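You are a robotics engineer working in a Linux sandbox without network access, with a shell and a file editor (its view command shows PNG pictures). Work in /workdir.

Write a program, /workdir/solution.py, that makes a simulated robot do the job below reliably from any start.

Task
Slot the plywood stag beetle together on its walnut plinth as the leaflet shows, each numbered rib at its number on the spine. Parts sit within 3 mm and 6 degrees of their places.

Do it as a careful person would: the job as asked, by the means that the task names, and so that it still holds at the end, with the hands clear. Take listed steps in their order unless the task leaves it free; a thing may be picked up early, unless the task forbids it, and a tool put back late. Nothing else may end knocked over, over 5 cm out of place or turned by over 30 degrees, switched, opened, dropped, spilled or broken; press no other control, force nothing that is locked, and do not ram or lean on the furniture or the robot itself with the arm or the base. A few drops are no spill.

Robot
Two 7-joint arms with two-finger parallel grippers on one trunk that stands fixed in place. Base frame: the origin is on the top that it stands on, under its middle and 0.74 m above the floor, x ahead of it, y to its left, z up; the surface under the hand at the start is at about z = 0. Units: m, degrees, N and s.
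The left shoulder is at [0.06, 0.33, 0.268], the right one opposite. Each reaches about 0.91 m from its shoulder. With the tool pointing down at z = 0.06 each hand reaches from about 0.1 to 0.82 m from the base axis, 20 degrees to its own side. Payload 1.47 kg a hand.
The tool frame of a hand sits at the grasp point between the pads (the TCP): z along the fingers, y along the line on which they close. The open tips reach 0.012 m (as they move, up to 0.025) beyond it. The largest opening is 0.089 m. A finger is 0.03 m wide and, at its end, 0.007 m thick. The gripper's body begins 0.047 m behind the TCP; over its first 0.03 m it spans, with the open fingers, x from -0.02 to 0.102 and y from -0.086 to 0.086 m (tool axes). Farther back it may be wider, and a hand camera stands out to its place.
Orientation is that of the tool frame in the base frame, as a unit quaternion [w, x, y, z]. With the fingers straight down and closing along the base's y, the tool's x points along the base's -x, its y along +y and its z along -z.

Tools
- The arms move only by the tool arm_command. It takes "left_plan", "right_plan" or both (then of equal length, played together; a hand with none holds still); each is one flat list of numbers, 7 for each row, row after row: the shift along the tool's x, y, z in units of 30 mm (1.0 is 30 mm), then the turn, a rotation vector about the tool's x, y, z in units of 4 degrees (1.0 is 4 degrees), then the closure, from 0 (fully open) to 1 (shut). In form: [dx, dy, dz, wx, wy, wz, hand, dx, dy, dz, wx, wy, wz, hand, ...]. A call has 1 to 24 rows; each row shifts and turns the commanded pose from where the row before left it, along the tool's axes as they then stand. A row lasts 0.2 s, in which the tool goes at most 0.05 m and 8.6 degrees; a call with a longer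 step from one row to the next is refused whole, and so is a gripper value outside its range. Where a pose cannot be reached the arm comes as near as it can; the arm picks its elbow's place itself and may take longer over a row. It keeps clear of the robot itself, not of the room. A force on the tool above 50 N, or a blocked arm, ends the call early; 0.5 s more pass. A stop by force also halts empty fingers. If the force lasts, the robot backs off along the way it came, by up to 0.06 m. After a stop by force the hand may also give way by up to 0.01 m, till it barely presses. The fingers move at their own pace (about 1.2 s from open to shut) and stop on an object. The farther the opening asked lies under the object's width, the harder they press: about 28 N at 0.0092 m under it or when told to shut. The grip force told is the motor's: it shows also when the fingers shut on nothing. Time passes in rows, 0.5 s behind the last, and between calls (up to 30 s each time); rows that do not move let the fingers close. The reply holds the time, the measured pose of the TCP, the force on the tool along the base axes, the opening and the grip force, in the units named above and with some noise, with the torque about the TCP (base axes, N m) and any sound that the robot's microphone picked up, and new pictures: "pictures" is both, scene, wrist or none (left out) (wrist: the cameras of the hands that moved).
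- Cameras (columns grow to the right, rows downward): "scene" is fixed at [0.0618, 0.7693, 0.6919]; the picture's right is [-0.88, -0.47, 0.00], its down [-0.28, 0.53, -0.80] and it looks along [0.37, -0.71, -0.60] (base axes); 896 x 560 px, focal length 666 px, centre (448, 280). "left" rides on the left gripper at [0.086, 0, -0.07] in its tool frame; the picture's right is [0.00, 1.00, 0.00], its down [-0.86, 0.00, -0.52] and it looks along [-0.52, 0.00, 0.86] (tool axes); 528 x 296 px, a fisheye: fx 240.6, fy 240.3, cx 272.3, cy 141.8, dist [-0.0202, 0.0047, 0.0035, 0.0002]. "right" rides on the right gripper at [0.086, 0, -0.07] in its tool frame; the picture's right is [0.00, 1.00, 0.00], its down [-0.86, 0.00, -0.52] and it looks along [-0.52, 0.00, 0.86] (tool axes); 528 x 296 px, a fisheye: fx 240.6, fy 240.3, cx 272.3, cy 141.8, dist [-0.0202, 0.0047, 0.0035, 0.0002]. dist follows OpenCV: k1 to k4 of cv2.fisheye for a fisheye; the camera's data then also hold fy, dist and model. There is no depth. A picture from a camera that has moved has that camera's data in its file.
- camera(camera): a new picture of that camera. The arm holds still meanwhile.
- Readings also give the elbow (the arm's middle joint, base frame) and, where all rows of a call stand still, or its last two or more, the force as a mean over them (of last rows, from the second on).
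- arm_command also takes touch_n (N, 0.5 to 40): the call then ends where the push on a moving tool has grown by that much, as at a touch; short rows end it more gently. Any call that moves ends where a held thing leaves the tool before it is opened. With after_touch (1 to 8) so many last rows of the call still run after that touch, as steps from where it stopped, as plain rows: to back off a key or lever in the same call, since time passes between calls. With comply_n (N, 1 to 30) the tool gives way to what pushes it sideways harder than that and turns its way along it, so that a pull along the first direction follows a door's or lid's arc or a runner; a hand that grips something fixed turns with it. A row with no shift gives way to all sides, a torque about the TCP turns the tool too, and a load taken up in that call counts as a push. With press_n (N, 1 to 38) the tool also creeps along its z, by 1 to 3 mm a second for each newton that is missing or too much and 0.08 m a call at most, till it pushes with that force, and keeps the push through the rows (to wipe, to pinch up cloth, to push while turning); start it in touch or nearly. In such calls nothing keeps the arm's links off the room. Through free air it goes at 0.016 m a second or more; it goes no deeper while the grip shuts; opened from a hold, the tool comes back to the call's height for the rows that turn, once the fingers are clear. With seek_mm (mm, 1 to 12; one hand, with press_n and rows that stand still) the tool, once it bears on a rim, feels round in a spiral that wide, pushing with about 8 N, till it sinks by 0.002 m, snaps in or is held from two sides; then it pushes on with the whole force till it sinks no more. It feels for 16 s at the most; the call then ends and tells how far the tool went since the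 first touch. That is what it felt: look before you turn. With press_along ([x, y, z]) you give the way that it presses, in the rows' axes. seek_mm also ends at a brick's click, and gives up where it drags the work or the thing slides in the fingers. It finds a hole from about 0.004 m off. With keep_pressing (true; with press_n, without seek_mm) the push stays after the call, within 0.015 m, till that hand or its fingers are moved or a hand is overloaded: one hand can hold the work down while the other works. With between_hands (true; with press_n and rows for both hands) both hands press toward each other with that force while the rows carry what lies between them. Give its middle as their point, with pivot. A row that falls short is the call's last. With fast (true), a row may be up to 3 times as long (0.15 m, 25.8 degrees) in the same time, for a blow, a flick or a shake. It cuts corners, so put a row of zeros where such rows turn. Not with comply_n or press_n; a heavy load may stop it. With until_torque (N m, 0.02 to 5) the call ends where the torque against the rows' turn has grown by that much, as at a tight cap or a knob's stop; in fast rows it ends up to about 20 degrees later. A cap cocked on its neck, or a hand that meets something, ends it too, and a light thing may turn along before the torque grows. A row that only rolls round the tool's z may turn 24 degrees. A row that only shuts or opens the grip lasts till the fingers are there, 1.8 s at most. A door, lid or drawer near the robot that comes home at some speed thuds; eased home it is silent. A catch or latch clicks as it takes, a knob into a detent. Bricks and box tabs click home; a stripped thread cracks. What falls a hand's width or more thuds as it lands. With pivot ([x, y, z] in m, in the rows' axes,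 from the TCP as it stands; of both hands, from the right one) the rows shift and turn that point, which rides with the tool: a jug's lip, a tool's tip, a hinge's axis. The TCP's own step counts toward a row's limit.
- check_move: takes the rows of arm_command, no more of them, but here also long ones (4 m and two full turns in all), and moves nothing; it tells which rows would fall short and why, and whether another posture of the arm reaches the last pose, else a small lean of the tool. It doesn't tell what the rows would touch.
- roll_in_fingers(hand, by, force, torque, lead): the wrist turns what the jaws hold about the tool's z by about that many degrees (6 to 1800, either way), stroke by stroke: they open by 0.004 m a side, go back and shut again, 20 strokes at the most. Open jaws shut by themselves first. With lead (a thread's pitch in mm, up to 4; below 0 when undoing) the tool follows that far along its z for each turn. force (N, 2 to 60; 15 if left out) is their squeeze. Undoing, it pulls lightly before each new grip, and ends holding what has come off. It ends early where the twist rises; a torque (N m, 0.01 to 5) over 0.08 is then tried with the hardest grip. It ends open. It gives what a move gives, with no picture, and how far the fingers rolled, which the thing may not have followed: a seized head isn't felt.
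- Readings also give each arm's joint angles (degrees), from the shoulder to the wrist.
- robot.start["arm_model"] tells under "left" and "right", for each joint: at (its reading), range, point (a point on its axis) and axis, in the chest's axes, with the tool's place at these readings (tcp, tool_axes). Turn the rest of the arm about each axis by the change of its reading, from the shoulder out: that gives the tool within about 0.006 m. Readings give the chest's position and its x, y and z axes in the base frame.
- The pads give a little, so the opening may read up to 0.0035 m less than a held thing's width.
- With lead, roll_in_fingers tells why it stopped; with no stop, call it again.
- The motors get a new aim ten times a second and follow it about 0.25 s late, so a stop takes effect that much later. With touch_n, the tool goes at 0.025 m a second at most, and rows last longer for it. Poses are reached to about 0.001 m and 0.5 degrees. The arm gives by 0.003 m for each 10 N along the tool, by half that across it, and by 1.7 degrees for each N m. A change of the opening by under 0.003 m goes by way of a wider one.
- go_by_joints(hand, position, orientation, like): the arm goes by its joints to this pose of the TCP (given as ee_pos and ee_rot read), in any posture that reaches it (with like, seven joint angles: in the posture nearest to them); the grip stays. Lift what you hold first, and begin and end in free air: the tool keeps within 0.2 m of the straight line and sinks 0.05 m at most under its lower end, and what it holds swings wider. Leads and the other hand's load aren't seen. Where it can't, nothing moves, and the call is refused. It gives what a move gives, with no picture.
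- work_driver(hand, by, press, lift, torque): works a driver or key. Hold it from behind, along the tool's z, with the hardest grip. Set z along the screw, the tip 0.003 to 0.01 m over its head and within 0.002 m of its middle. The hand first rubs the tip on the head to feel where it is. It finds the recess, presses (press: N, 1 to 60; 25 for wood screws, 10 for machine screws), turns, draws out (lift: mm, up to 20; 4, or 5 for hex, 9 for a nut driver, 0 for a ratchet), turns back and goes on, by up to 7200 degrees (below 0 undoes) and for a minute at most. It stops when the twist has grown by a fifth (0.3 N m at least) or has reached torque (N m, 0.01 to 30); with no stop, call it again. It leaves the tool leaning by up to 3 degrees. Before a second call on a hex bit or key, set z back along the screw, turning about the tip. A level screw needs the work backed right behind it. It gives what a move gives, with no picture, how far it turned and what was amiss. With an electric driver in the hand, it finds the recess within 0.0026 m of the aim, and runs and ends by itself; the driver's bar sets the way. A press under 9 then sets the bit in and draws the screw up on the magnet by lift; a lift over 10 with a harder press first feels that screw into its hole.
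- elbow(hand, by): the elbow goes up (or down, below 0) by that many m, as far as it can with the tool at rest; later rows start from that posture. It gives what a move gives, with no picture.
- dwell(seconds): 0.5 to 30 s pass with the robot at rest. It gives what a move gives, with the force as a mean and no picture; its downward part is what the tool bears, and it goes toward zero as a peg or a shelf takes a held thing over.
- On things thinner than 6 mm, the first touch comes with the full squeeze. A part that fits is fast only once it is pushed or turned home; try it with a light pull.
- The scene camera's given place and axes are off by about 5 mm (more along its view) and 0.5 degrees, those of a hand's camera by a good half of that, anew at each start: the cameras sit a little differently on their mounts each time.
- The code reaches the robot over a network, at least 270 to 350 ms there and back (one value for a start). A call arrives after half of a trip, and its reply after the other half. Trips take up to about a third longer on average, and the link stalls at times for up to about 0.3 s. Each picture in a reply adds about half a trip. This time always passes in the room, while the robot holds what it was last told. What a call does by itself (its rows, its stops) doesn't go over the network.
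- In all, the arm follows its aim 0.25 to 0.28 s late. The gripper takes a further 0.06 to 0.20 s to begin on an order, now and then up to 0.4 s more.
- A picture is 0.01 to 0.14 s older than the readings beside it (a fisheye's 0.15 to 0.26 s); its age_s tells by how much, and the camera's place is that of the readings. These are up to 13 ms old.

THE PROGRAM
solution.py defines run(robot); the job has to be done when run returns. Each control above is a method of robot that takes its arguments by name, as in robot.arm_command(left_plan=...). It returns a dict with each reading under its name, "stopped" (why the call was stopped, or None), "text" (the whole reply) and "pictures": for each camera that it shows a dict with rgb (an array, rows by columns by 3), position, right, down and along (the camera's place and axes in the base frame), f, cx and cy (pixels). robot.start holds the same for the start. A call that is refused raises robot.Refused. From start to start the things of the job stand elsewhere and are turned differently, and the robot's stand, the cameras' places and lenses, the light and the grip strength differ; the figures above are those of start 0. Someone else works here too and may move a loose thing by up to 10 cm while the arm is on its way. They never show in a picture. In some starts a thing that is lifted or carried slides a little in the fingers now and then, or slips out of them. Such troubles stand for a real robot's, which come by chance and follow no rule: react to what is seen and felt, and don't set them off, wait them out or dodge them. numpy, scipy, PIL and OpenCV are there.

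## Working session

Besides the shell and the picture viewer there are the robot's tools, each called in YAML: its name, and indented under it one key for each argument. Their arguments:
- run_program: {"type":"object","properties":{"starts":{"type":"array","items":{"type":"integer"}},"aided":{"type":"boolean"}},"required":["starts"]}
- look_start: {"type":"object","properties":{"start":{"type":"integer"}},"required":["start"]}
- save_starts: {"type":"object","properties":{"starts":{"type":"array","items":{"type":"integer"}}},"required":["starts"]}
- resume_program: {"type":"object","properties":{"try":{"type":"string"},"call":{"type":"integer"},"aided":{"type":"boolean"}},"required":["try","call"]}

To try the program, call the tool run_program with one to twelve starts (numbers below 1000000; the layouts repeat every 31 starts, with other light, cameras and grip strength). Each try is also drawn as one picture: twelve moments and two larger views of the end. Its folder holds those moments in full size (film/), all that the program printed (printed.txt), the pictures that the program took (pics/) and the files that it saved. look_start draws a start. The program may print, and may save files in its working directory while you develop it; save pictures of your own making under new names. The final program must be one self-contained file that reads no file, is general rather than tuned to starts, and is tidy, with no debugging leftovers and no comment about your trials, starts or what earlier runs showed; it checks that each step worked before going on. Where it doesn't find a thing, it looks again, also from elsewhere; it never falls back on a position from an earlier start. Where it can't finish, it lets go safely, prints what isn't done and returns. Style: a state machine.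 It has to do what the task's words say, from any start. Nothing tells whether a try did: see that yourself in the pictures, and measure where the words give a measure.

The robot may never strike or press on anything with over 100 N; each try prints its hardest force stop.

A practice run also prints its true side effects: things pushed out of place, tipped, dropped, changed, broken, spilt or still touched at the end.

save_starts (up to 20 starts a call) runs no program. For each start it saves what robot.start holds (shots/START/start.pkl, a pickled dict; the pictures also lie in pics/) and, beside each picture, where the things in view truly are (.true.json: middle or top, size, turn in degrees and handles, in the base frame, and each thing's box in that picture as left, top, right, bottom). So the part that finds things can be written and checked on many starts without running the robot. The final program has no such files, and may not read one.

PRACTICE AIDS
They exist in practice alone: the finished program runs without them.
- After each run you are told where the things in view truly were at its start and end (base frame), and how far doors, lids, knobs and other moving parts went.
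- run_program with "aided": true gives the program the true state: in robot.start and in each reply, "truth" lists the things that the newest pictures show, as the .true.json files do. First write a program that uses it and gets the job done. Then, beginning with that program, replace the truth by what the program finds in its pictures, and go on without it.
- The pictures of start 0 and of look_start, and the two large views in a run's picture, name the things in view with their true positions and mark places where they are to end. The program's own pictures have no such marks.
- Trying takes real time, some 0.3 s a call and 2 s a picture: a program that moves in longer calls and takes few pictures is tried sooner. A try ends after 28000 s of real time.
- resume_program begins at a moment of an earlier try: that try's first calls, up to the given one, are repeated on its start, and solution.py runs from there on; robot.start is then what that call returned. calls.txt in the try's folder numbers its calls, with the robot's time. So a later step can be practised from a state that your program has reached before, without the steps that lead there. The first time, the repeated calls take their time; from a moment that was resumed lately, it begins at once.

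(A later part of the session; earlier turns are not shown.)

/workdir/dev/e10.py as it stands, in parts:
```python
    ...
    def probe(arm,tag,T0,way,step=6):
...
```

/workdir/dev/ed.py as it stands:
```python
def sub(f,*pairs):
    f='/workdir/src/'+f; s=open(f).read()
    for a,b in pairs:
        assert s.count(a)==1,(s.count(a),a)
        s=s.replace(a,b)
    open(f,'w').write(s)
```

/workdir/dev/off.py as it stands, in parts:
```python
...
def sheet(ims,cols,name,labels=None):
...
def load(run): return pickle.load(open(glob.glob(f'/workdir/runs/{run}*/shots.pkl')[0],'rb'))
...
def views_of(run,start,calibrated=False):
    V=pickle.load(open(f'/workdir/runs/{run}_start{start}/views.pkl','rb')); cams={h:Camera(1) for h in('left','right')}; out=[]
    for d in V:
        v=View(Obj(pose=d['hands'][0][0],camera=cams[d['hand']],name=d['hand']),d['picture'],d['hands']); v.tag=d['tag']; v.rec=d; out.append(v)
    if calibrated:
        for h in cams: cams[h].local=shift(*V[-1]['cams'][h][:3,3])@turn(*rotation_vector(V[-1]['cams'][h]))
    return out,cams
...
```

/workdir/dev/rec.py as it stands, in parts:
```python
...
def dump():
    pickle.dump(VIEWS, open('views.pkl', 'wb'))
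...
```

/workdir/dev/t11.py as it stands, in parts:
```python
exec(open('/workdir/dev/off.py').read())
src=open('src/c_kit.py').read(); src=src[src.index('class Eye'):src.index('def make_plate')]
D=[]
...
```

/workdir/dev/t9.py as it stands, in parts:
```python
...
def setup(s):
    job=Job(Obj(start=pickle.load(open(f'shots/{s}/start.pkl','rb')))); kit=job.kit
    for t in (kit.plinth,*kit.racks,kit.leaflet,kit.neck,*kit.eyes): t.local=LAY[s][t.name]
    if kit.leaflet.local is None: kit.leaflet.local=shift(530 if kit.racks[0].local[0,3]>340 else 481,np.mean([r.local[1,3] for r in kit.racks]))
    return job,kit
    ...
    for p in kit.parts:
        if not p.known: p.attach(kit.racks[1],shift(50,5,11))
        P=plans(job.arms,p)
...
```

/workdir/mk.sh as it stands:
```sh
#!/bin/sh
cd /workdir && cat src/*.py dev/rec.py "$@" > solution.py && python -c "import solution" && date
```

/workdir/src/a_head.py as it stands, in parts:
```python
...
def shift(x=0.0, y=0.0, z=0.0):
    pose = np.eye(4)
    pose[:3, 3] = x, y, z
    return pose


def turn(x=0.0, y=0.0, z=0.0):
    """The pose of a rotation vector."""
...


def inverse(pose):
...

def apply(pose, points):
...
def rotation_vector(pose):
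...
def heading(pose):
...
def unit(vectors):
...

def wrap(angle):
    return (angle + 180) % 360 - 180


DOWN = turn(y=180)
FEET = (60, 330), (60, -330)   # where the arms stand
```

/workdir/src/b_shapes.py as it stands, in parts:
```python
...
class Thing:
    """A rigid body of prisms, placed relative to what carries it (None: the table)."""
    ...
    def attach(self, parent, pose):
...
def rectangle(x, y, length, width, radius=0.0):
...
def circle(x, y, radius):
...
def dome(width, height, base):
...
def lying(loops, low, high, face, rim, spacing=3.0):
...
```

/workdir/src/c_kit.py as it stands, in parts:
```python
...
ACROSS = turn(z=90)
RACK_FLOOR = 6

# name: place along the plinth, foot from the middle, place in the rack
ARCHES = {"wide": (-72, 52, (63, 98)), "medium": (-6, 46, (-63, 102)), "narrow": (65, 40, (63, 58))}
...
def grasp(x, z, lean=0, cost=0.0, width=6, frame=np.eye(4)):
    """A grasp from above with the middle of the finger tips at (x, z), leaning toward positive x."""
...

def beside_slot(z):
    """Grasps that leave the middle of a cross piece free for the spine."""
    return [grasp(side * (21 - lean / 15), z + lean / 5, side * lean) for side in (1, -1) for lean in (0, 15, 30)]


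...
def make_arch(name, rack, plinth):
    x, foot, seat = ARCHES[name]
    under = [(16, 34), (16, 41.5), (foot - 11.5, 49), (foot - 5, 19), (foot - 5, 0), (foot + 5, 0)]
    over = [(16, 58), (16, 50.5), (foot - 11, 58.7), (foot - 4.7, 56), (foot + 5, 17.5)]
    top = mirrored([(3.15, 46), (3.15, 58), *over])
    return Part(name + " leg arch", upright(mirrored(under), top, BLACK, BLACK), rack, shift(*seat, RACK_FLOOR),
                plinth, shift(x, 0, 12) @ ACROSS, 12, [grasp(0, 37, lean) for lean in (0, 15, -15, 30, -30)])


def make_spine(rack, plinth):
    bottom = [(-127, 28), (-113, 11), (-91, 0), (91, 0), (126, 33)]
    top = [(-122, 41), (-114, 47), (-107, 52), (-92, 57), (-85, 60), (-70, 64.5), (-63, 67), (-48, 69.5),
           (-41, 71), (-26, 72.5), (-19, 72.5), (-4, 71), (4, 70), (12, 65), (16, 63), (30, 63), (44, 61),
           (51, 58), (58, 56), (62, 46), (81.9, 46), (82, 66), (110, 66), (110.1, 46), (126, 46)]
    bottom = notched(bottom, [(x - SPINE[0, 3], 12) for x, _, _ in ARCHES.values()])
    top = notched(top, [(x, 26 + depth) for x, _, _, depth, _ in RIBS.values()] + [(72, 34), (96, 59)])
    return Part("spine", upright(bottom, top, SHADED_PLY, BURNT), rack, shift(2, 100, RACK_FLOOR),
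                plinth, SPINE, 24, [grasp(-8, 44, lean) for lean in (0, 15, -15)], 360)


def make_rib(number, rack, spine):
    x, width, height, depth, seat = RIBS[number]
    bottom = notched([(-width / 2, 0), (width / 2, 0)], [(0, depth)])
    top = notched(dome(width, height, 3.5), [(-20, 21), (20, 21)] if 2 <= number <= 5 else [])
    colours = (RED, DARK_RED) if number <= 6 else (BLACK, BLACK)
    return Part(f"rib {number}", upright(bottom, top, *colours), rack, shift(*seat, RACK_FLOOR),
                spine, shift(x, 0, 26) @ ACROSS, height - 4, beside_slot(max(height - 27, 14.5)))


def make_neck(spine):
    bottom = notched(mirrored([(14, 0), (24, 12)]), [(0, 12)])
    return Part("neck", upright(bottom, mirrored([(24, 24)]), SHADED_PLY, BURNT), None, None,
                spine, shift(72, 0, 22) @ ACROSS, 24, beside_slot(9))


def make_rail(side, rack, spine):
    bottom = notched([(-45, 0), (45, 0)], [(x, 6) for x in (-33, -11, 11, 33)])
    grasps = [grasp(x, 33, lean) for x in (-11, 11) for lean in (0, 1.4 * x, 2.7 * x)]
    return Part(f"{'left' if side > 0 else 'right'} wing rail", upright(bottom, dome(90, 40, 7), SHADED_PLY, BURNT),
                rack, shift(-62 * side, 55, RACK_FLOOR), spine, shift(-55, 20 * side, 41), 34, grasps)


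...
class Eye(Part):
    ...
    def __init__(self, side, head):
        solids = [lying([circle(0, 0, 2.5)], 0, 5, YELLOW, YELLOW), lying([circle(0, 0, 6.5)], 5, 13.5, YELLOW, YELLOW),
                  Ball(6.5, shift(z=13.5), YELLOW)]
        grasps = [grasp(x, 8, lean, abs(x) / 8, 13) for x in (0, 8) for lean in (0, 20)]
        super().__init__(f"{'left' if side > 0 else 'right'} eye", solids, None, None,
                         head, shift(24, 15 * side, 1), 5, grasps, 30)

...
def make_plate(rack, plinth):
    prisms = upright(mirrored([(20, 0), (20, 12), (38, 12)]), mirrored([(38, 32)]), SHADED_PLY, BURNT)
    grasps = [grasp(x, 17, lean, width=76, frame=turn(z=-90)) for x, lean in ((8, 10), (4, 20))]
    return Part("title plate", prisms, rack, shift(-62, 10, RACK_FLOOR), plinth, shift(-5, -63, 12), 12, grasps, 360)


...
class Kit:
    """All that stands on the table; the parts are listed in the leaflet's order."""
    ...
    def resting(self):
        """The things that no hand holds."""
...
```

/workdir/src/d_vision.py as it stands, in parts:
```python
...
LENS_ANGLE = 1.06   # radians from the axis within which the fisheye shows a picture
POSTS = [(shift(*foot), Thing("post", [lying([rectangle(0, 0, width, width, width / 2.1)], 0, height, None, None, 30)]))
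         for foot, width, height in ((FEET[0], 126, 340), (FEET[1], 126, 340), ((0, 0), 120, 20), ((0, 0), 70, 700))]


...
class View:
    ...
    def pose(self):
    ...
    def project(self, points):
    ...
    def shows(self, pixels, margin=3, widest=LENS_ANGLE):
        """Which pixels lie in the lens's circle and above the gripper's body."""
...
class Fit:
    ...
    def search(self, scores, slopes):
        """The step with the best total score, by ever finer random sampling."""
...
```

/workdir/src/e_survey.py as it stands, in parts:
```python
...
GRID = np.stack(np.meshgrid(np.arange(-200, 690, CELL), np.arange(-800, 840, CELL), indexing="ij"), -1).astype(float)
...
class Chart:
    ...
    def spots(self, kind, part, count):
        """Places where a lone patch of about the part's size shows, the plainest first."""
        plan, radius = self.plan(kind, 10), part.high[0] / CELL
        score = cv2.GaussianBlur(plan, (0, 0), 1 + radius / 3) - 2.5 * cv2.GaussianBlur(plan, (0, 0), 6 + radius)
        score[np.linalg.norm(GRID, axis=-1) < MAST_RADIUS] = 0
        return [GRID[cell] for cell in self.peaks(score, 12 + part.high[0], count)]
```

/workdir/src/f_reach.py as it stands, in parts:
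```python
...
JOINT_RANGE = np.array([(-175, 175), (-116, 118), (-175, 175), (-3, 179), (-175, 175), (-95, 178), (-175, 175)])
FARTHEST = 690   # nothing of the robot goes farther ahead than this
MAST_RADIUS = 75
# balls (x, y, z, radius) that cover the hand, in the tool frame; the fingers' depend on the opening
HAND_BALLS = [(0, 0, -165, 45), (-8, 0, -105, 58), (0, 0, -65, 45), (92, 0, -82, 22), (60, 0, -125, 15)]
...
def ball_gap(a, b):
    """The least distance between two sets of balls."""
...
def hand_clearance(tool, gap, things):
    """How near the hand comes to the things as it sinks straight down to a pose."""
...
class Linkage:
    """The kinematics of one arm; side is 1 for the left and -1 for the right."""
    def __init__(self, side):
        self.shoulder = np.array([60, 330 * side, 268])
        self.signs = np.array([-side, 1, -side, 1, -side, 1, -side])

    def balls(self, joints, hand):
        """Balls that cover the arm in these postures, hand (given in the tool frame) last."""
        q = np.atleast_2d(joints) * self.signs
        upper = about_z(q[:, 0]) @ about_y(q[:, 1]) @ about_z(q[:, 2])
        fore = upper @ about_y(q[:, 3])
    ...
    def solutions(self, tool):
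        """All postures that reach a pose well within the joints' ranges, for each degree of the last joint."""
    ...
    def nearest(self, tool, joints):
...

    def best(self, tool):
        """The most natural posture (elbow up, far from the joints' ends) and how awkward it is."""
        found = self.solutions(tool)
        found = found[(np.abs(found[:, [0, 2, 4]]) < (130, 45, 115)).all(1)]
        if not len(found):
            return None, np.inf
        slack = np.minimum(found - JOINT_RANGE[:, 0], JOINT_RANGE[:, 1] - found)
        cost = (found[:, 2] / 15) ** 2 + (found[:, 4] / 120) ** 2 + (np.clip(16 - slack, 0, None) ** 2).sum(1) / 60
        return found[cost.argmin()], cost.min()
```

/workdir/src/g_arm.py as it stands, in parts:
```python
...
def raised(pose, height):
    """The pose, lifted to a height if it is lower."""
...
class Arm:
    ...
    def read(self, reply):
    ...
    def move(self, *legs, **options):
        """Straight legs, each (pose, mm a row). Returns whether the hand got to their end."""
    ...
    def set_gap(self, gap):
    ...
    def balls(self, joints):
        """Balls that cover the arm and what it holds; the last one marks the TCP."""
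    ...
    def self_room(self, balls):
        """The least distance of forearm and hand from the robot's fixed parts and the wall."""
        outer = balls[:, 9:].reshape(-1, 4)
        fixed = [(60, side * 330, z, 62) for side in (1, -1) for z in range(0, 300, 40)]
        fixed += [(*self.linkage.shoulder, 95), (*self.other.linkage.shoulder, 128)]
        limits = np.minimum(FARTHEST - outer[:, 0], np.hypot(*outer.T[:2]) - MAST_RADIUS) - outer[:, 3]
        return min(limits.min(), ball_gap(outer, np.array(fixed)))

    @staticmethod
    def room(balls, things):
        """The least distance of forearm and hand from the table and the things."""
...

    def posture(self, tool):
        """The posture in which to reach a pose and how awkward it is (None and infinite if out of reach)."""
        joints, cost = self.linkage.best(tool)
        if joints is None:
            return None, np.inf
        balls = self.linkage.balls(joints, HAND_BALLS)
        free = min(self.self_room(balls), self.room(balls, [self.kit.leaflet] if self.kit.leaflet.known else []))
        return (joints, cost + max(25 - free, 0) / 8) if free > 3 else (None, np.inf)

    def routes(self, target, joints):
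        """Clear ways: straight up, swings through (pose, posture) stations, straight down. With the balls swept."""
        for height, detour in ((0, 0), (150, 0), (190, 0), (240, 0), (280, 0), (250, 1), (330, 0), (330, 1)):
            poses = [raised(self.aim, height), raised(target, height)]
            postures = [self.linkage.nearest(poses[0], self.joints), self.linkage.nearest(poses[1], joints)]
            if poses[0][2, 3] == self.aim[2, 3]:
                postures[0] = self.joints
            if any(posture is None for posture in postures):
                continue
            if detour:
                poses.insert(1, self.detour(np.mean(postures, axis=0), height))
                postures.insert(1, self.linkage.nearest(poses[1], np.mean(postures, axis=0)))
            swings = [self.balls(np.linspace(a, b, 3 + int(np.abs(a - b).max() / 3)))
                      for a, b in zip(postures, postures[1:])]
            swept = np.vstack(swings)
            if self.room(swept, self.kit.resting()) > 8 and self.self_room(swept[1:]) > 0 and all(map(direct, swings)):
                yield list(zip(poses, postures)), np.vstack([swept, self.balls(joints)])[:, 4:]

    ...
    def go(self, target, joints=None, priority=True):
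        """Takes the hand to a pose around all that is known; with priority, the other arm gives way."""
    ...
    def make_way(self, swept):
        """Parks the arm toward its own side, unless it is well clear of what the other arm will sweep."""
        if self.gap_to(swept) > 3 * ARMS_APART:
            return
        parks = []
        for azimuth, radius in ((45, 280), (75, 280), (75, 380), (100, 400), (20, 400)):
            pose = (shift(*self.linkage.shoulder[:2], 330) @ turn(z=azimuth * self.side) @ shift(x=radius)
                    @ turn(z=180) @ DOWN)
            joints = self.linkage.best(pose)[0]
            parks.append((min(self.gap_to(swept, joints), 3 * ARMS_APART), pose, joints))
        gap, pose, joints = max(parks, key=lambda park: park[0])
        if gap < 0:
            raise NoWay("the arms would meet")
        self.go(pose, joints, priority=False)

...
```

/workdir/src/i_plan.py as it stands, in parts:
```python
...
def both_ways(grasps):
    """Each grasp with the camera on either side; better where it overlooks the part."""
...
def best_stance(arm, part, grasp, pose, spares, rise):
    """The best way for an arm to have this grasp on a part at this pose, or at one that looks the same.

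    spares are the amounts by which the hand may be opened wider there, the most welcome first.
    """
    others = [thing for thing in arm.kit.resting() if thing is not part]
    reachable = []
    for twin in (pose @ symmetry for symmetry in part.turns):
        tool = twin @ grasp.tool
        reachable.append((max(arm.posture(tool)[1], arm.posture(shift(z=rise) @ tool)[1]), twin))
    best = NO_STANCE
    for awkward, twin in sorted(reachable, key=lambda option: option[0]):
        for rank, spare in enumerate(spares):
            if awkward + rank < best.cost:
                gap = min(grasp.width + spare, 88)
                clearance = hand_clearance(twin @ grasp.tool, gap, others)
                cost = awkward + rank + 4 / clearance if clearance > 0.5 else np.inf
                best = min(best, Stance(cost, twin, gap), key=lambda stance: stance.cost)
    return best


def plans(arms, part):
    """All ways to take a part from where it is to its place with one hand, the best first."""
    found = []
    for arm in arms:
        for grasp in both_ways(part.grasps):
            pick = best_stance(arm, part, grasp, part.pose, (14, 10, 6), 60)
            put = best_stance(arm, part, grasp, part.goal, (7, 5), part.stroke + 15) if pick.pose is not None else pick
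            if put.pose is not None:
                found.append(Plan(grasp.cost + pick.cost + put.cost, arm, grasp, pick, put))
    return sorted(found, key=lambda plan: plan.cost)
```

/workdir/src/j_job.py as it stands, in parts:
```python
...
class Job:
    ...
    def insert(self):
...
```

```bash
cd /workdir && cat > dev/t14.py <<'EOF'
exec(open('/workdir/dev/off.py').read())
import re
O=pickle.load(open('runs/015_start0/probe.pkl','rb'))
for tag,name,poses,text,j,jo in O:
    m=re.search(r'\(row (\d+): (.*?); short by (\S+) m.*?; (.*)\)',text)
    lk=Linkage(1 if name=='left' else -1)
    P=poses[int(m.group(1))-1] if m else poses[-1]
    if m: P=shift(*(unit(poses[1][:3,3]-poses[2][:3,3])*1000*float(m.group(3))))@P
    q=lk.nearest(P,j)
    s=''
    if q is not None:
        B=lk.balls(q,HAND_BALLS)[0,9:]
        c=(0,0) if tag[0]=='mast' else (60,330)
        d=np.hypot(*(B[:,:2]-c).T)-B[:,3]; s='axis %.0f ball %d z %.0f'%(d.min(),d.argmin(),B[d.argmin(),2])
        if tag[0]!='mast':
            d=np.linalg.norm(B[:,:3]-(60,330,268),axis=1)-B[:,3]; s+=' | shoulder %.0f ball %d'%(d.min(),d.argmin())
    print(tag,P[:3,3].round(),s,(m.group(1),m.group(2)[-22:],m.group(4)[:25]) if m else 'ok')
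EOF
python dev/t14.py
```

```text
('mast', 180, 0, 0) [ 78.   0. 120.] axis 12 ball 5 z 225 ok
('mast', 180, 0, 30) [123.   0. 120.] axis -45 ball 3 z 316 ('18', " meet the robot's body", 'no clear posture reaches ')
('mast', 180, 0, -30) [ 78.   0. 120.] axis 65 ball 6 z 176 ok
('mast', 180, 45, 0) [ 55.  55. 120.] axis 15 ball 5 z 225 ok
('mast', 180, 45, 30) [ 64.  64. 120.] axis 7 ball 5 z 207 ('23', " meet the robot's body", 'no clear posture reaches ')
('mast', 180, 45, -30) [ 55.  55. 120.] axis 57 ball 5 z 215 ok
('mast', 90, 0, 0) [ 78.   0. 120.] axis 20 ball 5 z 225 ok
('mast', 90, 0, 30) [ 78.   0. 120.] axis 39 ball 6 z 176 ok
('mast', 90, 0, -30) [ 78.   0. 120.] axis 14 ball 1 z 435 ok
('mast', 90, 45, 0) [ 55.  55. 120.] axis 23 ball 3 z 347 ok
('mast', 90, 45, 30) [152. 152. 200.] axis 168 ball 7 z 317 ('1', " meet the robot's body", 'another posture of the ar')
('mast', 90, 45, -30) [ 55.  55. 120.] axis -15 ball 2 z 372 ok
('mast', -120, 0, 0) [ 78.   0. 120.] axis 16 ball 5 z 225 ok
('mast', -120, 0, 30) [ 78.   0. 120.] axis -21 ball 1 z 435 ok
('mast', -120, 0, -30) [ 78.   0. 120.] axis 50 ball 5 z 215 ok
('mast', -120, 45, 0) [ 55.  55. 120.] axis 12 ball 5 z 225 ok
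('mast', -120, 45, 30) [ 62.  62. 120.] axis -46 ball 2 z 370 ('23', " meet the robot's body", 'no clear posture reaches ')
('mast', -120, 45, -30) [119. 119. 120.] axis 154 ball 2 z 371 ('10', '(1 is at the shoulder)', 'another posture of the ar')
('post', 45, 180, 0, 0) [200. 330. 110.] axis 74 ball 5 z 215 | shoulder 84 ball 5 ('18', 'uld meet the other arm', 'no clear posture reaches ')
('post', 45, 180, 0, 30) [312. 330. 200.] axis 74 ball 2 z 409 | shoulder 131 ball 2 ('1', 'uld meet the other arm', 'no clear posture reaches ')
('post', 45, 180, -45, 0) [185. 205. 110.] axis 113 ball 5 z 215 | shoulder 121 ball 5 ('12', 'uld meet the other arm', 'no clear posture reaches ')
('post', 45, 180, -45, 30) [288. 102. 110.] axis 200 ball 3 z 306 | shoulder 203 ball 3 ('2', 'uld meet the other arm', 'no clear posture reaches ')
('post', 45, -90, 0, 0) [206. 330. 110.] axis 80 ball 2 z 357 | shoulder 98 ball 5 ('17', 'uld meet the other arm', 'no clear posture reaches ')
('post', 45, -90, 0, 30) [224. 330. 110.] axis 116 ball 5 z 197 | shoulder 130 ball 5 ('14', 'uld meet the other arm', 'no clear posture reaches ')
('post', 45, -90, -45, 0) [187. 203. 110.] axis 110 ball 7 z 192 | shoulder 130 ball 7 ('11', 'uld meet the other arm', 'no clear posture reaches ')
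('post', 45, -90, -45, 30) [180. 210. 110.] axis 122 ball 7 z 227 | shoulder 128 ball 7 ('13', 'uld meet the other arm', 'no clear posture reaches ')
('post', 100, 180, 0, 0) [243. 330. 110.] axis 108 ball 2 z 357 | shoulder 125 ball 5 ('11', 'uld meet the other arm', 'no clear posture reaches ')
('post', 100, 180, 0, 30) [368. 330. 200.] axis 117 ball 2 z 405 | shoulder 162 ball 2 ('1', 'uld meet the other arm', 'no clear posture reaches ')
('post', 100, 180, -45, 0) [180. 210. 110.] axis 105 ball 5 z 215 | shoulder 114 ball 5 ('13', 'uld meet the other arm', 'no clear posture reaches ')
('post', 100, 180, -45, 30) [187. 203. 110.] axis 72 ball 3 z 306 | shoulder 78 ball 3 ('12', 'uld meet the other arm', 'no clear posture reaches ')
('post', 100, -90, 0, 0) [253. 330. 110.] axis 118 ball 2 z 357 | shoulder 138 ball 2 ('9', 'uld meet the other arm', 'no clear posture reaches ')
('post', 100, -90, 0, 30) [203. 330. 110.] axis 97 ball 5 z 197 | shoulder 112 ball 5 ('18', 'uld meet the other arm', 'no clear posture reaches ')
('post', 100, -90, -45, 0) [180. 210. 110.] axis 101 ball 7 z 192 | shoulder 122 ball 7 ('13', 'uld meet the other arm', 'no clear posture reaches ')
('post', 100, -90, -45, 30) [146. 244. 110.] axis 77 ball 7 z 227 | shoulder 85 ball 7 ('21', 'uld meet the other arm', 'no clear posture reaches ')
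```

```bash
cd /workdir && cat > dev/t15.py <<'EOF'
exec(open('/workdir/dev/off.py').read())
V,cams=views_of('014',4,True)
ims=[]
c=[]
for k,v in enumerate(V):
    px=v.project(np.array([(0,0,z) for z in (0,100,200,300,400)],float))
    if v.shows(px).sum()>=4: c.append((k,v.pose[:3,3].round()))
print(c[::4])
ks=[c[i][0] for i in np.argsort([x[1][1] for x in c])[np.linspace(0,len(c)-1,4).astype(int)]]
for k in ks:
    v=V[k]; im=cv2.resize(255*(v.image/255)**0.7,None,fx=1.8,fy=1.8,interpolation=cv2.INTER_CUBIC).clip(0,255).astype(np.uint8)
    for z in (0,100,200,300,400):
        for r,col in ((20,(0,255,0)),(50,(255,0,0))):
            P=v.project(np.c_[circle(0,0,r),np.full(int(4*r),z)])
            cv2.polylines(im,[np.round(P*1.8).astype(np.int32)],True,col,1)
    ims.append(im)
sheet(ims,2,'a',ks)
EOF
python dev/t15.py
```

```text
[(31, array([ 541., -311.,  181.])), (39, array([437., 147., 230.])), (46, array([419., -36., 211.])), (55, array([458., -59., 228.])), (63, array([477., -70., 231.])), (70, array([496., -82., 233.])), (79, array([ 556., -239.,  248.])), (93, array([ 552., -319.,  225.])), (100, array([401., 191., 259.])), (109, array([ 403., -369.,  213.])), (123, array([ 585., -357.,  239.]))]
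```

View /workdir/pics/a.png

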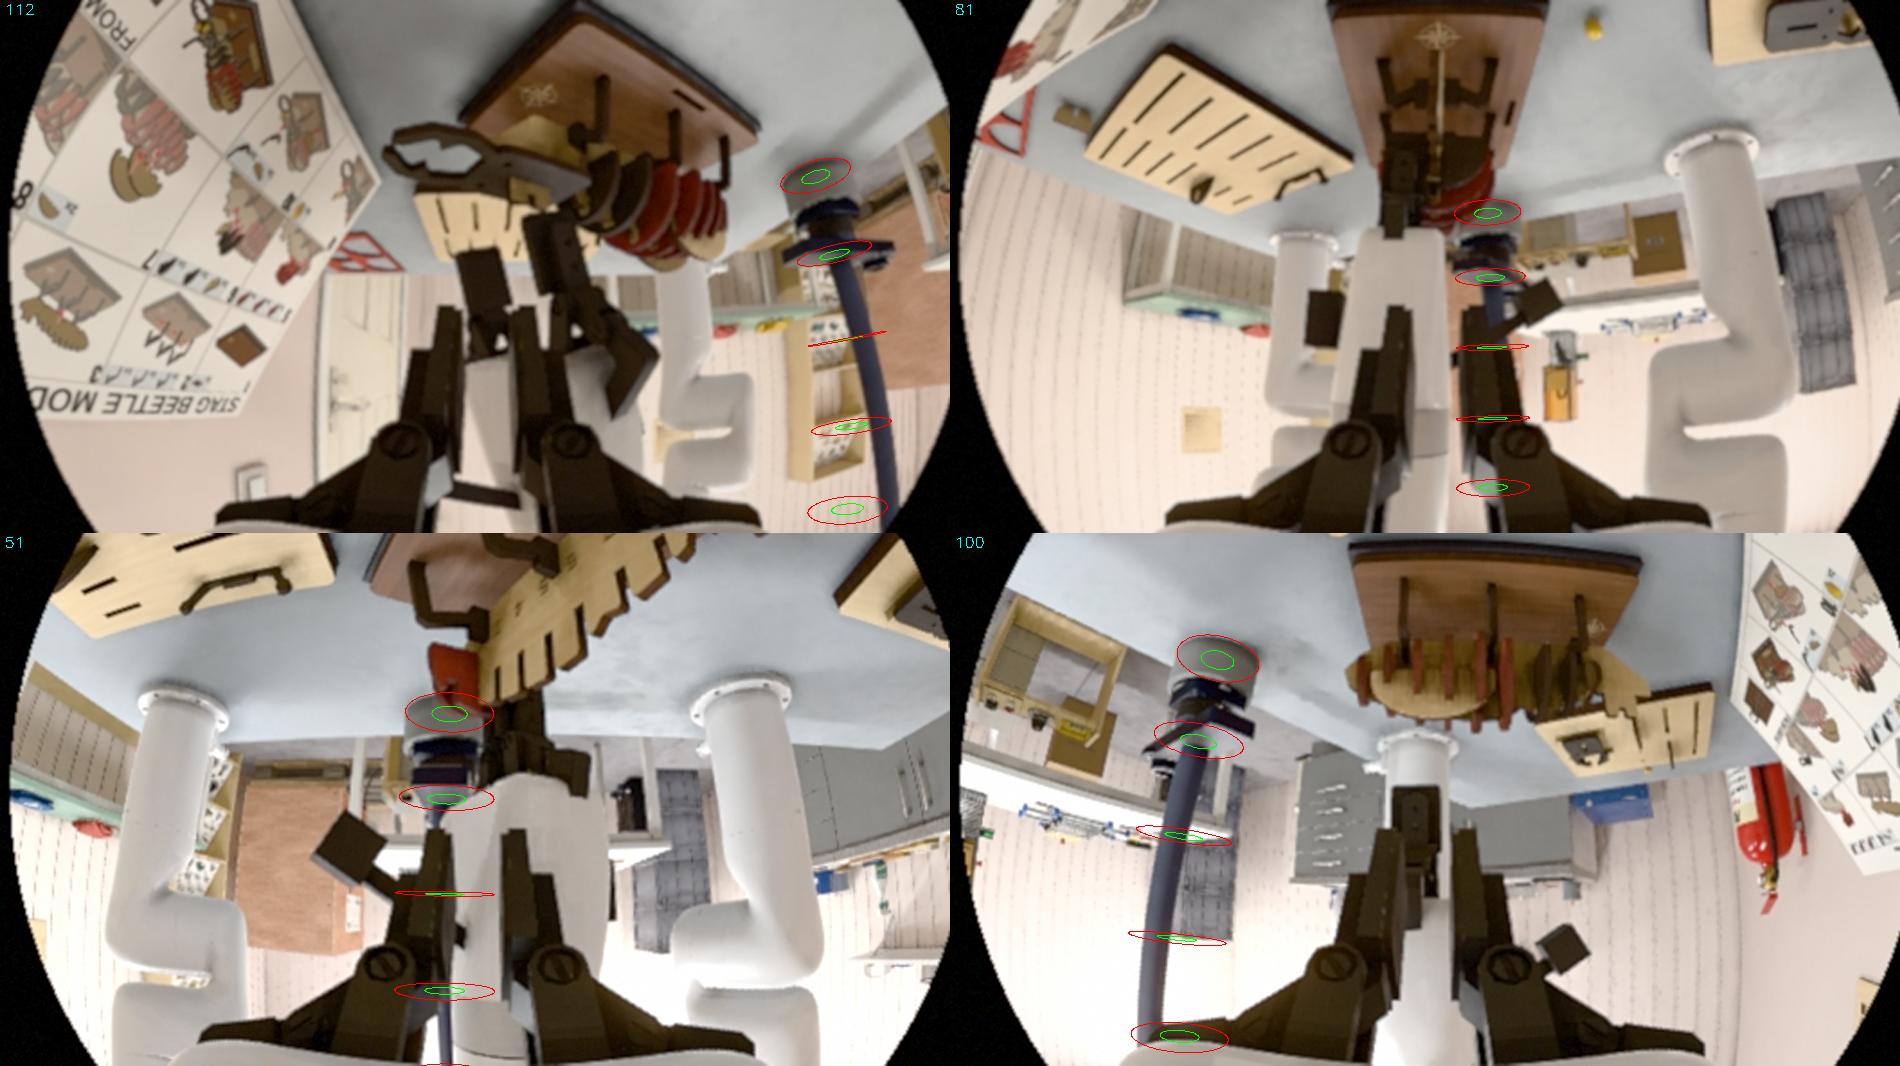

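```bash
cd /workdir
python - <<'EOF'
import sys; sys.path.insert(0,'dev')
from ed import sub
sub('f_reach.py',("MAST_RADIUS = 75\n","MAST_BALLS = [(0, 0, z, 64) for z in (0, 40, 80)] + [(22 - 0.22 * z, 0, z, 42) for z in range(120, 760, 30)]\n"))
sub('e_survey.py',("        score[np.linalg.norm(GRID, axis=-1) < MAST_RADIUS] = 0\n",""))
sub('d_vision.py',("""POSTS = [(shift(*foot), Thing("post", [lying([rectangle(0, 0, width, width, width / 2.1)], 0, height, None, None, 30)]))
         for foot, width, height in ((FEET[0], 126, 340), (FEET[1], 126, 340), ((0, 0), 120, 20), ((0, 0), 70, 700))]
""","""

def post(pose, width, height):
    return pose, Thing("post", [lying([rectangle(0, 0, width, width, width / 2.1)], 0, height, None, None, 30)])


POSTS = [*(post(shift(*foot), 126, 340) for foot in FEET), post(shift(), 120, 110), post(shift(22) @ turn(y=-12), 60, 700)]
"""))
sub('g_arm.py',("""        fixed = [(60, side * 330, z, 62) for side in (1, -1) for z in range(0, 300, 40)]
        fixed += [(*self.linkage.shoulder, 95), (*self.other.linkage.shoulder, 128)]
        limits = np.minimum(FARTHEST - outer[:, 0], np.hypot(*outer.T[:2]) - MAST_RADIUS) - outer[:, 3]
        return min(limits.min(), ball_gap(outer, np.array(fixed)))
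""","""        return min((FARTHEST - outer[:, 0] - outer[:, 3]).min(), ball_gap(outer, self.linkage.fixtures))
"""))
sub('f_reach.py',("""        self.signs = np.array([-side, 1, -side, 1, -side, 1, -side])
""","""        self.signs = np.array([-side, 1, -side, 1, -side, 1, -side])
        own, other = FEET[::side]   # the robot keeps a hand much farther from the other arm than from its own
        self.fixtures = np.array([*MAST_BALLS, (*own, 268, 92), (*other, 268, 135),
                                  *((*foot, z, radius) for foot, radius in ((own, 58), (other, 112))
                                    for z in range(0, 300, 40))])
"""))
sub('c_kit.py',("""    return [grasp(side * (21 - lean / 15), z + lean / 5, side * lean) for side in (1, -1) for lean in (0, 15, 30)]
""","""    return [grasp(side * (5 + 16 * cos(lean)), max(z, floor + 2 + 16 * sin(lean)), side * lean)
            for side in (1, -1) for lean in range(0, 61, 15)]
"""),("def beside_slot(z):","def beside_slot(z, floor):"),
("beside_slot(max(height - 27, 14.5)))","beside_slot(max(height - 27, 14.5), 10))"),("beside_slot(9))","beside_slot(9, 0))"),
("[grasp(0, 37, lean) for lean in (0, 15, -15, 30, -30)]","[grasp(0, 37, lean) for lean in LEANS]"),
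("[grasp(-8, 44, lean) for lean in (0, 15, -15)]","[grasp(-8, 44, lean) for lean in LEANS]"),
("for x in (-11, 11) for lean in (0, 1.4 * x, 2.7 * x)]","for x, lean in ((0, 0),)]\n    grasps = [grasp(side * x, z, side * lean) for side in (1, -1) for x, z, lean in ((11, 33, 0), (18, 31, 15), (24, 29, 30))]"),
("for lean in (0, 15, -15)], 360)\n\n\nclass Eye","for lean in LEANS], 360)\n\n\nclass Eye"),
("RACK_FLOOR = 6\n","RACK_FLOOR = 6\nLEANS = range(-60, 61, 15)\n"))
sub('a_head.py',("def wrap(angle):","def sin(angle):\n    return math.sin(math.radians(angle))\n\n\ndef cos(angle):\n    return math.cos(math.radians(angle))\n\n\ndef wrap(angle):"))
EOF
cat > dev/t16.py <<'EOF'
exec(open('/workdir/dev/off.py').read())
kit=Kit(); kit.plinth.local=np.eye(4)
for p in kit.parts: p.attach(p.base,p.goal)
r=kit.parts[13]
for n in (1,2,3,4,5,6):
    rib=kit.parts[3+n]; P=apply(inverse(r.pose)@rib.pose,rib.points)
    print(n,P[:,0].mean().round(),[ (lo,P[(P[:,1]>lo)&(P[:,1]<15),2].max().round(1)) for lo in (-7,-13,-17,-25)])
P=apply(inverse(r.pose)@kit.spine.pose,kit.spine.points); print([(x,P[abs(P[:,0]-x)<6,2].max().round()) for x in range(-55,60,11)])
print(dome(90,40,7).round(1)[:11].tolist())
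EOF
python dev/t16.py
```

```text
1 -55.0 [(-7, np.float64(10.1)), (-13, np.float64(14.7)), (-17, np.float64(16.1)), (-25, np.float64(16.8))]
2 -33.0 [(-7, np.float64(21.6)), (-13, np.float64(23.5)), (-17, np.float64(24.7)), (-25, np.float64(24.9))]
3 -11.0 [(-7, np.float64(29.0)), (-13, np.float64(31.1)), (-17, np.float64(31.6)), (-25, np.float64(31.9))]
4 11.0 [(-7, np.float64(33.2)), (-13, np.float64(35.0)), (-17, np.float64(35.6)), (-25, np.float64(35.9))]
5 33.0 [(-7, np.float64(35.9)), (-13, np.float64(37.1)), (-17, np.float64(37.7)), (-25, np.float64(37.9))]
6 55.0 [(-7, np.float64(33.0)), (-13, np.float64(35.0)), (-17, np.float64(35.6)), (-25, np.float64(35.9))]
[(-55, np.float64(12.0)), (-44, np.float64(16.0)), (-33, np.float64(19.0)), (-22, np.float64(23.0)), (-11, np.float64(26.0)), (0, np.float64(28.0)), (11, np.float64(30.0)), (22, np.float64(31.0)), (33, np.float64(31.0)), (44, np.float64(31.0)), (55, np.float64(30.0))]
[[-45.0, 7.0], [-44.4, 12.2], [-42.8, 17.2], [-40.1, 22.0], [-36.4, 26.4], [-31.8, 30.3], [-26.5, 33.7], [-20.4, 36.4], [-13.9, 38.4], [-7.0, 39.6], [0.0, 40.0]]
```

```bash
cd /workdir && cat > dev/t17.py <<'EOF'
__name__='x'
exec(open('/workdir/dev/t9.py').read())
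def why(s,name):
    job,kit=setup(s)
    for p in kit.parts:
        if p.name==name: break
        p.attach(p.base,p.goal)
    others=[t for t in kit.resting() if t is not p]
    for what,pose in (('pick',p.pose),('put',p.goal)):
        if what not in sys.argv[3:]: continue
        for g in both_ways(p.grasps):
            for tw in p.turns[:2]:
                tool=pose@tw@g.tool; o=[]
                for arm in job.arms:
                    q,c=arm.linkage.best(tool); S=arm.linkage.solutions(tool)
                    o.append('%s n%d '%(arm.name[0],len(S))+('-' if q is None else 'c%.0f room%.0f'%(c,arm.self_room(arm.linkage.balls(q,HAND_BALLS)))))
                    if len(S) and (q is None or arm.self_room(arm.linkage.balls(q,HAND_BALLS))<3):
                        r=np.array([arm.self_room(arm.linkage.balls(x,HAND_BALLS)) for x in S]); ok=S[r>5]
                        if len(ok): o.append(str(ok[np.abs(ok[:,[0,2,4]]).sum(1).argmin()].round()))
                cl=[(round(hand_clearance(tool,min(g.width+6,88),[t]),1),t.name) for t in others]
                print(what,'wrist',(tool[:3,3]-247*tool[:3,2]).round(),'cam',heading(tool).__round__(),*min(cl),*o)
why(int(sys.argv[1]),sys.argv[2])
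EOF
python dev/t17.py 5 "title plate" pick; python dev/t17.py 0 "title plate" pick; python dev/t17.py 14 "title plate" put;
```

```text
pick wrist [ 278. -406.  283.] cam 7 6.2 rack of the spine l n0 - r n393 c5 room3 [-35. -18.  30. 174.  44.  16. -55.]
pick wrist [ 278. -406.  283.] cam -173 6.2 rack of the spine l n0 - r n407 c5 room3 [-35. -18.  30. 174.  44.  16. 125.]
pick wrist [ 237. -411.  271.] cam 7 3.4 rack of the spine l n0 - r n411 c1 room33
pick wrist [ 237. -411.  271.] cam -173 3.4 rack of the spine l n0 - r n449 c1 room33
pick wrist [ 313. -339.  283.] cam 9 -7.7 head l n118 c0 room35 r n504 c1 room15
pick wrist [ 313. -339.  283.] cam -171 -7.7 head l n118 c0 room35 r n486 c2 room15
pick wrist [ 273. -345.  271.] cam 9 -9.8 head l n126 c0 room5 r n658 c1 room41
pick wrist [ 273. -345.  271.] cam -171 -9.8 head l n126 c0 room5 r n682 c1 room41
put wrist [201. 229. 289.] cam -3 5.8 rib 5 l n285 - [  42.   -7.    1.  159.  162.  -20. -123.] r n171 c0 room-14
put wrist [201. 229. 289.] cam 177 6.6 plinth l n323 - [ 42.  -7.   1. 159. 162. -20.  57.] r n171 c0 room-14
put wrist [160. 231. 277.] cam -3 4.6 plinth l n219 - r n265 c0 room-44
put wrist [160. 231. 277.] cam 177 4.6 plinth l n257 - r n265 c0 room-44
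```

```bash
cd /workdir && python - <<'EOF'
import sys,re; sys.path.insert(0,'dev')
from ed import sub
s=open('src/f_reach.py').read()
i=s.index("    def best(self, tool):")
s=s[:i]+'''    def track(self, start, end, joints):
        """The postures along a straight move without a turn (None if the arm cannot follow it smoothly)."""
        way, postures = (end - start)[:3, 3], [joints]
        for share in np.linspace(0, 1, 1 + math.ceil(np.linalg.norm(way) / 30))[1:]:
            posture = self.nearest(shift(*share * way) @ start, postures[-1])
            if posture is None or np.abs(posture - postures[-1]).max() > 22:
                return None
            postures.append(posture)
        return np.array(postures)

    def ranked(self, tool):
        """A few unlike postures with how awkward they are, the most natural (elbow up, joints mid-range) first."""
        found = self.solutions(tool)
        found = found[(np.abs(found[:, [0, 2]]) < (140, 50)).all(1)]
        slack = np.minimum(found - JOINT_RANGE[:, 0], JOINT_RANGE[:, 1] - found)
        cost = (found[:, 2] / 15) ** 2 + (found[:, 4] / 110) ** 4 + (np.clip(16 - slack, 0, None) ** 2).sum(1) / 60
        for _ in range(5):
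            if len(found):
                best = found[cost.argmin()]
                yield best, cost.min()
                unlike = np.abs(found - best).max(1) > 12
                found, cost = found[unlike], cost[unlike]


'''
open('src/f_reach.py','w').write(s)
s=open('src/g_arm.py').read()
i=s.index("    def posture(self, tool):"); j=s.index("            if detour:")
s=s[:i]+'''    def posture(self, tool, retreat=np.eye(4)):
        """The posture for a pose that allows a shift from there, and how awkward it is (or None and infinity)."""
        leaflet = [self.kit.leaflet] if self.kit.leaflet.known else []
        for joints, cost in self.linkage.ranked(tool):
            postures = self.linkage.track(tool, retreat @ tool, joints)
            if postures is not None:
                balls = self.linkage.balls(postures, HAND_BALLS)
                free = min(self.self_room(balls), self.room(balls, leaflet))
                if free > 3:
                    return joints, cost + max(25 - free, 0) / 8
        return None, np.inf

    def routes(self, target, joints):
        """Clear ways: straight up, swings through (pose, posture) stations, straight down. With the balls swept."""
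        for height, detour in ((0, 0), (150, 0), (190, 0), (240, 0), (280, 0), (250, 1), (330, 0), (330, 1)):
            poses = [raised(self.aim, height), raised(target, height)]
            tracks = [self.linkage.track(self.aim, poses[0], self.joints), self.linkage.track(target, poses[1], joints)]
            if any(track is None for track in tracks):
                continue
            postures = [track[-1] for track in tracks]
'''+s[j:]
s=s.replace("joints = self.linkage.best(pose)[0]","joints = next(self.linkage.ranked(pose))[0]")
open('src/g_arm.py','w').write(s)
sub('i_plan.py',("max(arm.posture(tool)[1], arm.posture(shift(z=rise) @ tool)[1])","arm.posture(tool, shift(z=rise))[1]"),
("""    for arm in arms:
        for grasp in both_ways(part.grasps):
""","""    for grasp in sorted(both_ways(part.grasps), key=lambda g: g.cost):
        for arm in arms:
            if found and grasp.cost > min(p.cost for p in found) - 1: continue
"""))
sub('c_kit.py',("""    grasps = [grasp(x, 33, lean) for x, lean in ((0, 0),)]
    grasps = [grasp(side * x, z, side * lean) for side in (1, -1) for x, z, lean in ((11, 33, 0), (18, 31, 15), (24, 29, 30))]
""","""    grasps = [grasp(-11, 33), grasp(-24, 30, -19), corner_grasp(5, 29.5, 15), corner_grasp(1.5, 28, 30),
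              corner_grasp(-2, 28.5, 45), corner_grasp(-2, 28.5, -45)]
"""),
("def beside_slot(","""def corner_grasp(x, z, lean, width=6, frame=np.eye(4)):
    \"\"\"A leaning grasp with the lower corner of the finger tips at (x, z).\"\"\"
    return grasp(x - math.copysign(16 * cos(lean), lean), z + 16 * abs(sin(lean)), lean, 0, width, frame)


def beside_slot("""),
("grasps = [grasp(x, 8, lean, abs(x) / 8, 13) for x in (0, 8) for lean in (0, 20)]","grasps = [grasp(x, 8, 0, x / 8, 13) for x in (0, 8)]\n        grasps += [corner_grasp(x, 6.8, lean, 13) for x, lean in ((6, 15), (3, 30), (1, 45))]"),
("grasps = [grasp(x, 17, lean, width=76, frame=turn(z=-90)) for x, lean in ((8, 10), (4, 20))]","grasps = [corner_grasp(x, 14, lean, 76, turn(z=-90)) for x, lean in ((27, 0), (24, 10), (18, 20), (10, 35), (3, 50))]"))
EOF
sed -i 's/if not p.known: p.attach(kit.racks\[1\],shift(50,5,11))/if not p.known: p.attach(kit.racks[1],shift(50 if p is kit.eyes[0] else 95,5,11))/' dev/t9.py
export OMP_NUM_THREADS=1 OPENBLAS_NUM_THREADS=1; (python dev/t9.py $(seq 0 15) > /tmp/a.txt &  python dev/t9.py $(seq 16 30) > /tmp/b.txt; wait); cat /tmp/a.txt /tmp/b.txt
```

```text
0 **RIGHT EYE (l ..........>1111111111) (r ..........>1111111111) **TITLE PLATE (l ..........>.111111111) (r ..........>.1111111..) 20s
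1 7s
2 **LEFT EYE (l ..........>1111111111) (r ..........>1111111111) righteye:R10 titlepla:L21 11s
3 **LEFT EYE (l ..........>1111111111) (r ..........>1111111111) 10s
4 5s
5 5s
6 **LEFT EYE (l ..........>1111111111) (r ..........>1111111111) righteye:L10 titlepla:R10 12s
7 **TITLE PLATE (l 111111111.>..........) (r 111111....>..........) 6s
8 6s
9 **LEFT EYE (l ..........>1111111111) (r ..........>1111111111) **RIGHT EYE (l ..........>1111111111) (r ..........>1111111111) 16s
10 neck:L9 titlepla:L16 7s
11 6s
12 **LEFT EYE (l ..........>1111111111) (r ..........>1111111111) 10s
13 **LEFT EYE (l ..........>1111111111) (r ..........>1111111111) 11s
14 5s
15 **LEFT EYE (l ..........>1111111111) (r ..........>1111111111) **TITLE PLATE (l ..........>.111111111) (r ..........>.11111....) 11s
16 head:L9 **LEFT EYE (l ..........>......1111) (r ..........>.........1) 12s
17 neck:L18 8s
18 **LEFT EYE (l ..........>1111111111) (r ..........>1111111111) 10s
19 **LEFT EYE (l ..........>1111111111) (r ..........>1111111111) 10s
20 **NECK (l ....................>111111..11111111..11) (r ....................>111111..11111111..11) **LEFT EYE (l ..........>1111111111) (r ..........>1111111111) 13s
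21 7s
22 **LEFT EYE (l ..........>1111111111) (r ..........>1111111111) 11s
23 **LEFT EYE (l ..........>1111111111) (r ..........>1111111111) 12s
24 rib1:L11 rib2:L10 rib3:L9 10s
25 neck:L29 **LEFT EYE (l ..........>1111111111) (r ..........>..1.111111) 11s
26 **LEFT EYE (l ..........>1111111111) (r ..........>1111111111) titlepla:L15 12s
27 **HEAD (l ........111111....>...1.111......1.11) (r .....1111111......>..................) 10s
28 **LEFT EYE (l ..........>1111111111) (r ..........>1111111111) 11s
29 **LEFT EYE (l ..........>1111111111) (r ..........>1111111111) 12s
30 5s
```

```bash
cd /workdir && cat > dev/e10.py <<'EOF'
def run(robot):
    kit=Kit(); L,R=Arm(robot,kit,'left'),Arm(robot,kit,'right'); L.other,R.other=R,L
    out=[]
    def probe(arm,tag,T0,way,step=4):
        poses=[T0]+[shift(*np.array(way)*step*k)@T0 for k in range(1,23)]
        poses=[raised(T0,100)]+poses
        plan=[];a=arm.aim
        for p in poses:
            s=inverse(a)@p; plan+=[*s[:3,3]/30,*rotation_vector(s)/4,arm.closure]; a=p
        try: r=robot.check_move(**{arm.name+'_plan':[float(v) for v in plan]})
        except robot.Refused as e: r={'text':'REF '+str(e)}
        out.append((tag,arm.name,poses,r['text'],arm.joints,arm.other.joints))
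    R.go(shift(260,-530,330)@turn(z=180)@DOWN)
    B=shift(60,330)@turn(z=-55)
    for gap in (12,80):
      L.set_gap(gap)
      for yaw in (180,90,-90,30):
        T=B@shift(165,0,100)@turn(z=yaw)@DOWN
        S=L.linkage.solutions(T); S=S[np.abs(S[:,4])>140]; S=S[np.abs(S[:,0])<140]; q=S[np.abs(S[:,2]).argmin()]
        try: L.go(T,q)
        except Trouble as e: print(gap,yaw,q.round(),e); continue
        for z in (40,110):
            probe(L,('post',gap,yaw,z),B@shift(165,0,z)@turn(z=yaw)@DOWN,-B[:3,0])
        if gap==12:
            q0=L.joints
            L.move((shift(z=-40)@T,8),(shift(z=-55)@T,3)); print(yaw,q.round(),q0.round(),L.joints.round(),(L.pose-L.aim)[:3,3]); L.move((T,15))
    pickle.dump(out,open('probe.pkl','wb'))
    # servo test
    L.set_gap(12)
    for x,y,yaw in ((250,-20,180),(200,130,100),(430,60,-130),(380,-100,180)):
      for mode in (0,1):
        T=shift(x,y,90)@turn(z=yaw)@DOWN
        L.go(shift(30,40,100)@T); L.go(shift(z=60)@T); L.move((shift(z=30)@T,25))
        T=shift(0.7,-0.5)@T; bias=np.zeros(3); E=[]
        for h in (26,23,20,18,16.5,15,10,0):
            L.move((shift(*bias)@shift(z=h)@T,2),touch_n=1.5 if h<15 else 5) if mode else L.move((shift(z=h)@T,2),touch_n=1.0)
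            e=(L.pose-shift(z=h)@T)[:3,3]; E.append('%.1f,%.1f,%.1f'%tuple(e))
            if h>15: bias-=0.7*e*(1,1,0)
        print(mode,*E,rotation_vector(L.pose@inverse(T)))
EOF
./mk.sh dev/e10.py
```

```text
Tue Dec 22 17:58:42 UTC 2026
```

run_program:
  starts: [0]
  aided: true

```text
start 0: the program ran to its end; ended at 133 s after 92 calls; force stops 0; side effects: none; picture: runs/016_start0/film.png
truly, at the start (base frame, m): walnut plinth middle [0.31, -0.072, 0.012], turned -91.0 degrees; wide leg arch middle [0.461, 0.227, 0.036], turned -93.0 degrees; medium leg arch middle [0.471, 0.353, 0.035], turned -93.0 degrees; narrow leg arch middle [0.421, 0.229, 0.035], turned -93.0 degrees; shell rib middle [0.301, 0.361, 0.022], turned -93.0 degrees; shell rib middle [0.301, 0.235, 0.026], turned -93.0 degrees; shell rib middle [0.369, 0.358, 0.03], turned -93.0 degrees; shell rib middle [0.437, 0.355, 0.032], turned -93.0 degrees; shell rib middle [0.381, 0.231, 0.033], turned -93.0 degrees; shell rib middle [0.403, 0.356, 0.032], turned -93.0 degrees; chest rib middle [0.341, 0.233, 0.028], turned -93.0 degrees; chest rib middle [0.335, 0.359, 0.026], turned -93.0 degrees; neck piece middle [0.189, 0.055, 0.012], turned 28.0 degrees; feeler piece middle [0.261, 0.237, 0.023], turned -93.0 degrees; spine piece middle [0.465, -0.379, 0.042], turned -81.0 degrees; wing rail middle [0.411, -0.323, 0.026], turned -81.0 degrees
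truly, at the end (base frame, m): walnut plinth middle [0.31, -0.072, 0.012], turned -91.0 degrees; wide leg arch middle [0.461, 0.227, 0.036], turned -93.0 degrees; medium leg arch middle [0.471, 0.353, 0.035], turned -93.0 degrees; narrow leg arch middle [0.421, 0.229, 0.035], turned -93.0 degrees; shell rib middle [0.301, 0.361, 0.022], turned -93.0 degrees; shell rib middle [0.301, 0.235, 0.026], turned -93.0 degrees; shell rib middle [0.369, 0.358, 0.03], turned -93.0 degrees; shell rib middle [0.437, 0.355, 0.032], turned -93.0 degrees; shell rib middle [0.381, 0.231, 0.033], turned -93.0 degrees; shell rib middle [0.403, 0.356, 0.032], turned -93.0 degrees; chest rib middle [0.341, 0.233, 0.028], turned -93.0 degrees; chest rib middle [0.335, 0.359, 0.026], turned -93.0 degrees; neck piece middle [0.189, 0.055, 0.012], turned 28.0 degrees; feeler piece middle [0.261, 0.237, 0.023], turned -93.0 degrees; spine piece middle [0.465, -0.379, 0.042], turned -81.0 degrees; wing rail middle [0.411, -0.323, 0.026], turned -81.0 degrees
12 180 [  31.  -18.   19.  158. -171.  -40.  167.] the left arm finds no clear way
12 90 [ 79. -18. -19. 158. 171. -40. 103.] the left arm finds no clear way
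12 -90 [  31.  -18.   19.  158. -171.  -40. -103.] the left arm finds no clear way
12 30 [ 79. -18. -19. 158. 171. -40.  43.] the left arm finds no clear way
80 180 [  31.  -18.   19.  158. -171.  -40.  167.] the left arm finds no clear way
80 90 [ 79. -18. -19. 158. 171. -40. 103.] the left arm finds no clear way
80 -90 [  31.  -18.   19.  158. -171.  -40. -103.] the left arm finds no clear way
80 30 [ 79. -18. -19. 158. 171. -40.  43.] the left arm finds no clear way
0 0.2,-0.4,0.3 -0.7,-0.7,-0.3 0.2,-0.2,0.0 -1.1,-0.9,0.7 -0.1,-0.2,0.2 -0.1,0.0,0.7 0.8,0.1,1.6 -0.4,-0.2,0.0 [ 0.11 -0.    0.  ]
1 0.2,0.6,0.3 -0.8,0.4,-0.6 -0.4,-1.1,0.0 0.5,0.3,-0.6 0.7,0.1,0.0 -0.5,-0.4,0.5 -0.4,-0.4,0.3 -1.2,-0.6,0.2 [ 0.11 -0.    0.  ]
0 -0.7,0.1,0.4 -0.1,0.0,0.0 1.2,-0.5,0.1 0.3,0.5,0.0 0.3,0.6,0.4 -0.6,0.3,-0.3 -0.2,-0.2,0.1 -0.6,0.8,-0.1 [-0.16 -0.01  0.14]
1 -0.2,0.1,0.3 -0.6,0.7,0.0 0.9,0.1,-0.1 -0.2,-0.2,0.7 -0.2,0.1,0.0 0.3,-0.5,-0.8 0.3,-0.9,-0.6 0.7,-0.4,0.4 [-0.16 -0.01  0.14]
0 1.6,0.1,0.9 1.7,-0.1,0.4 -0.5,0.5,-0.5 -0.3,0.3,-0.6 -0.5,0.2,-1.0 0.5,1.2,-1.5 -0.2,0.5,-0.2 0.3,0.2,0.4 [-0.05  0.1   0.05]
1 0.1,-0.5,0.3 0.0,-0.3,-0.3 0.5,1.5,-1.1 -0.3,0.4,-0.1 0.0,-0.3,-0.1 0.2,-0.5,0.2 0.5,-0.2,-0.8 -0.4,-1.2,-0.5 [0.06 0.15 0.05]
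0 0.2,0.0,-0.2 0.1,0.3,0.5 -0.9,-0.2,1.3 -1.2,1.0,0.3 -1.5,-0.7,0.4 -0.6,0.1,0.5 -1.0,0.0,0.3 0.2,0.3,-0.6 [ 0.    0.11 -0.11]
1 0.7,1.0,0.3 -0.8,-0.3,0.1 -0.1,-0.5,-0.1 -0.5,0.3,-0.9 0.0,-0.2,-0.5 -0.3,-0.2,-1.1 2.0,-0.9,-0.7 0.1,-0.3,-0.2 [ 0.    0.11 -0.11]
```

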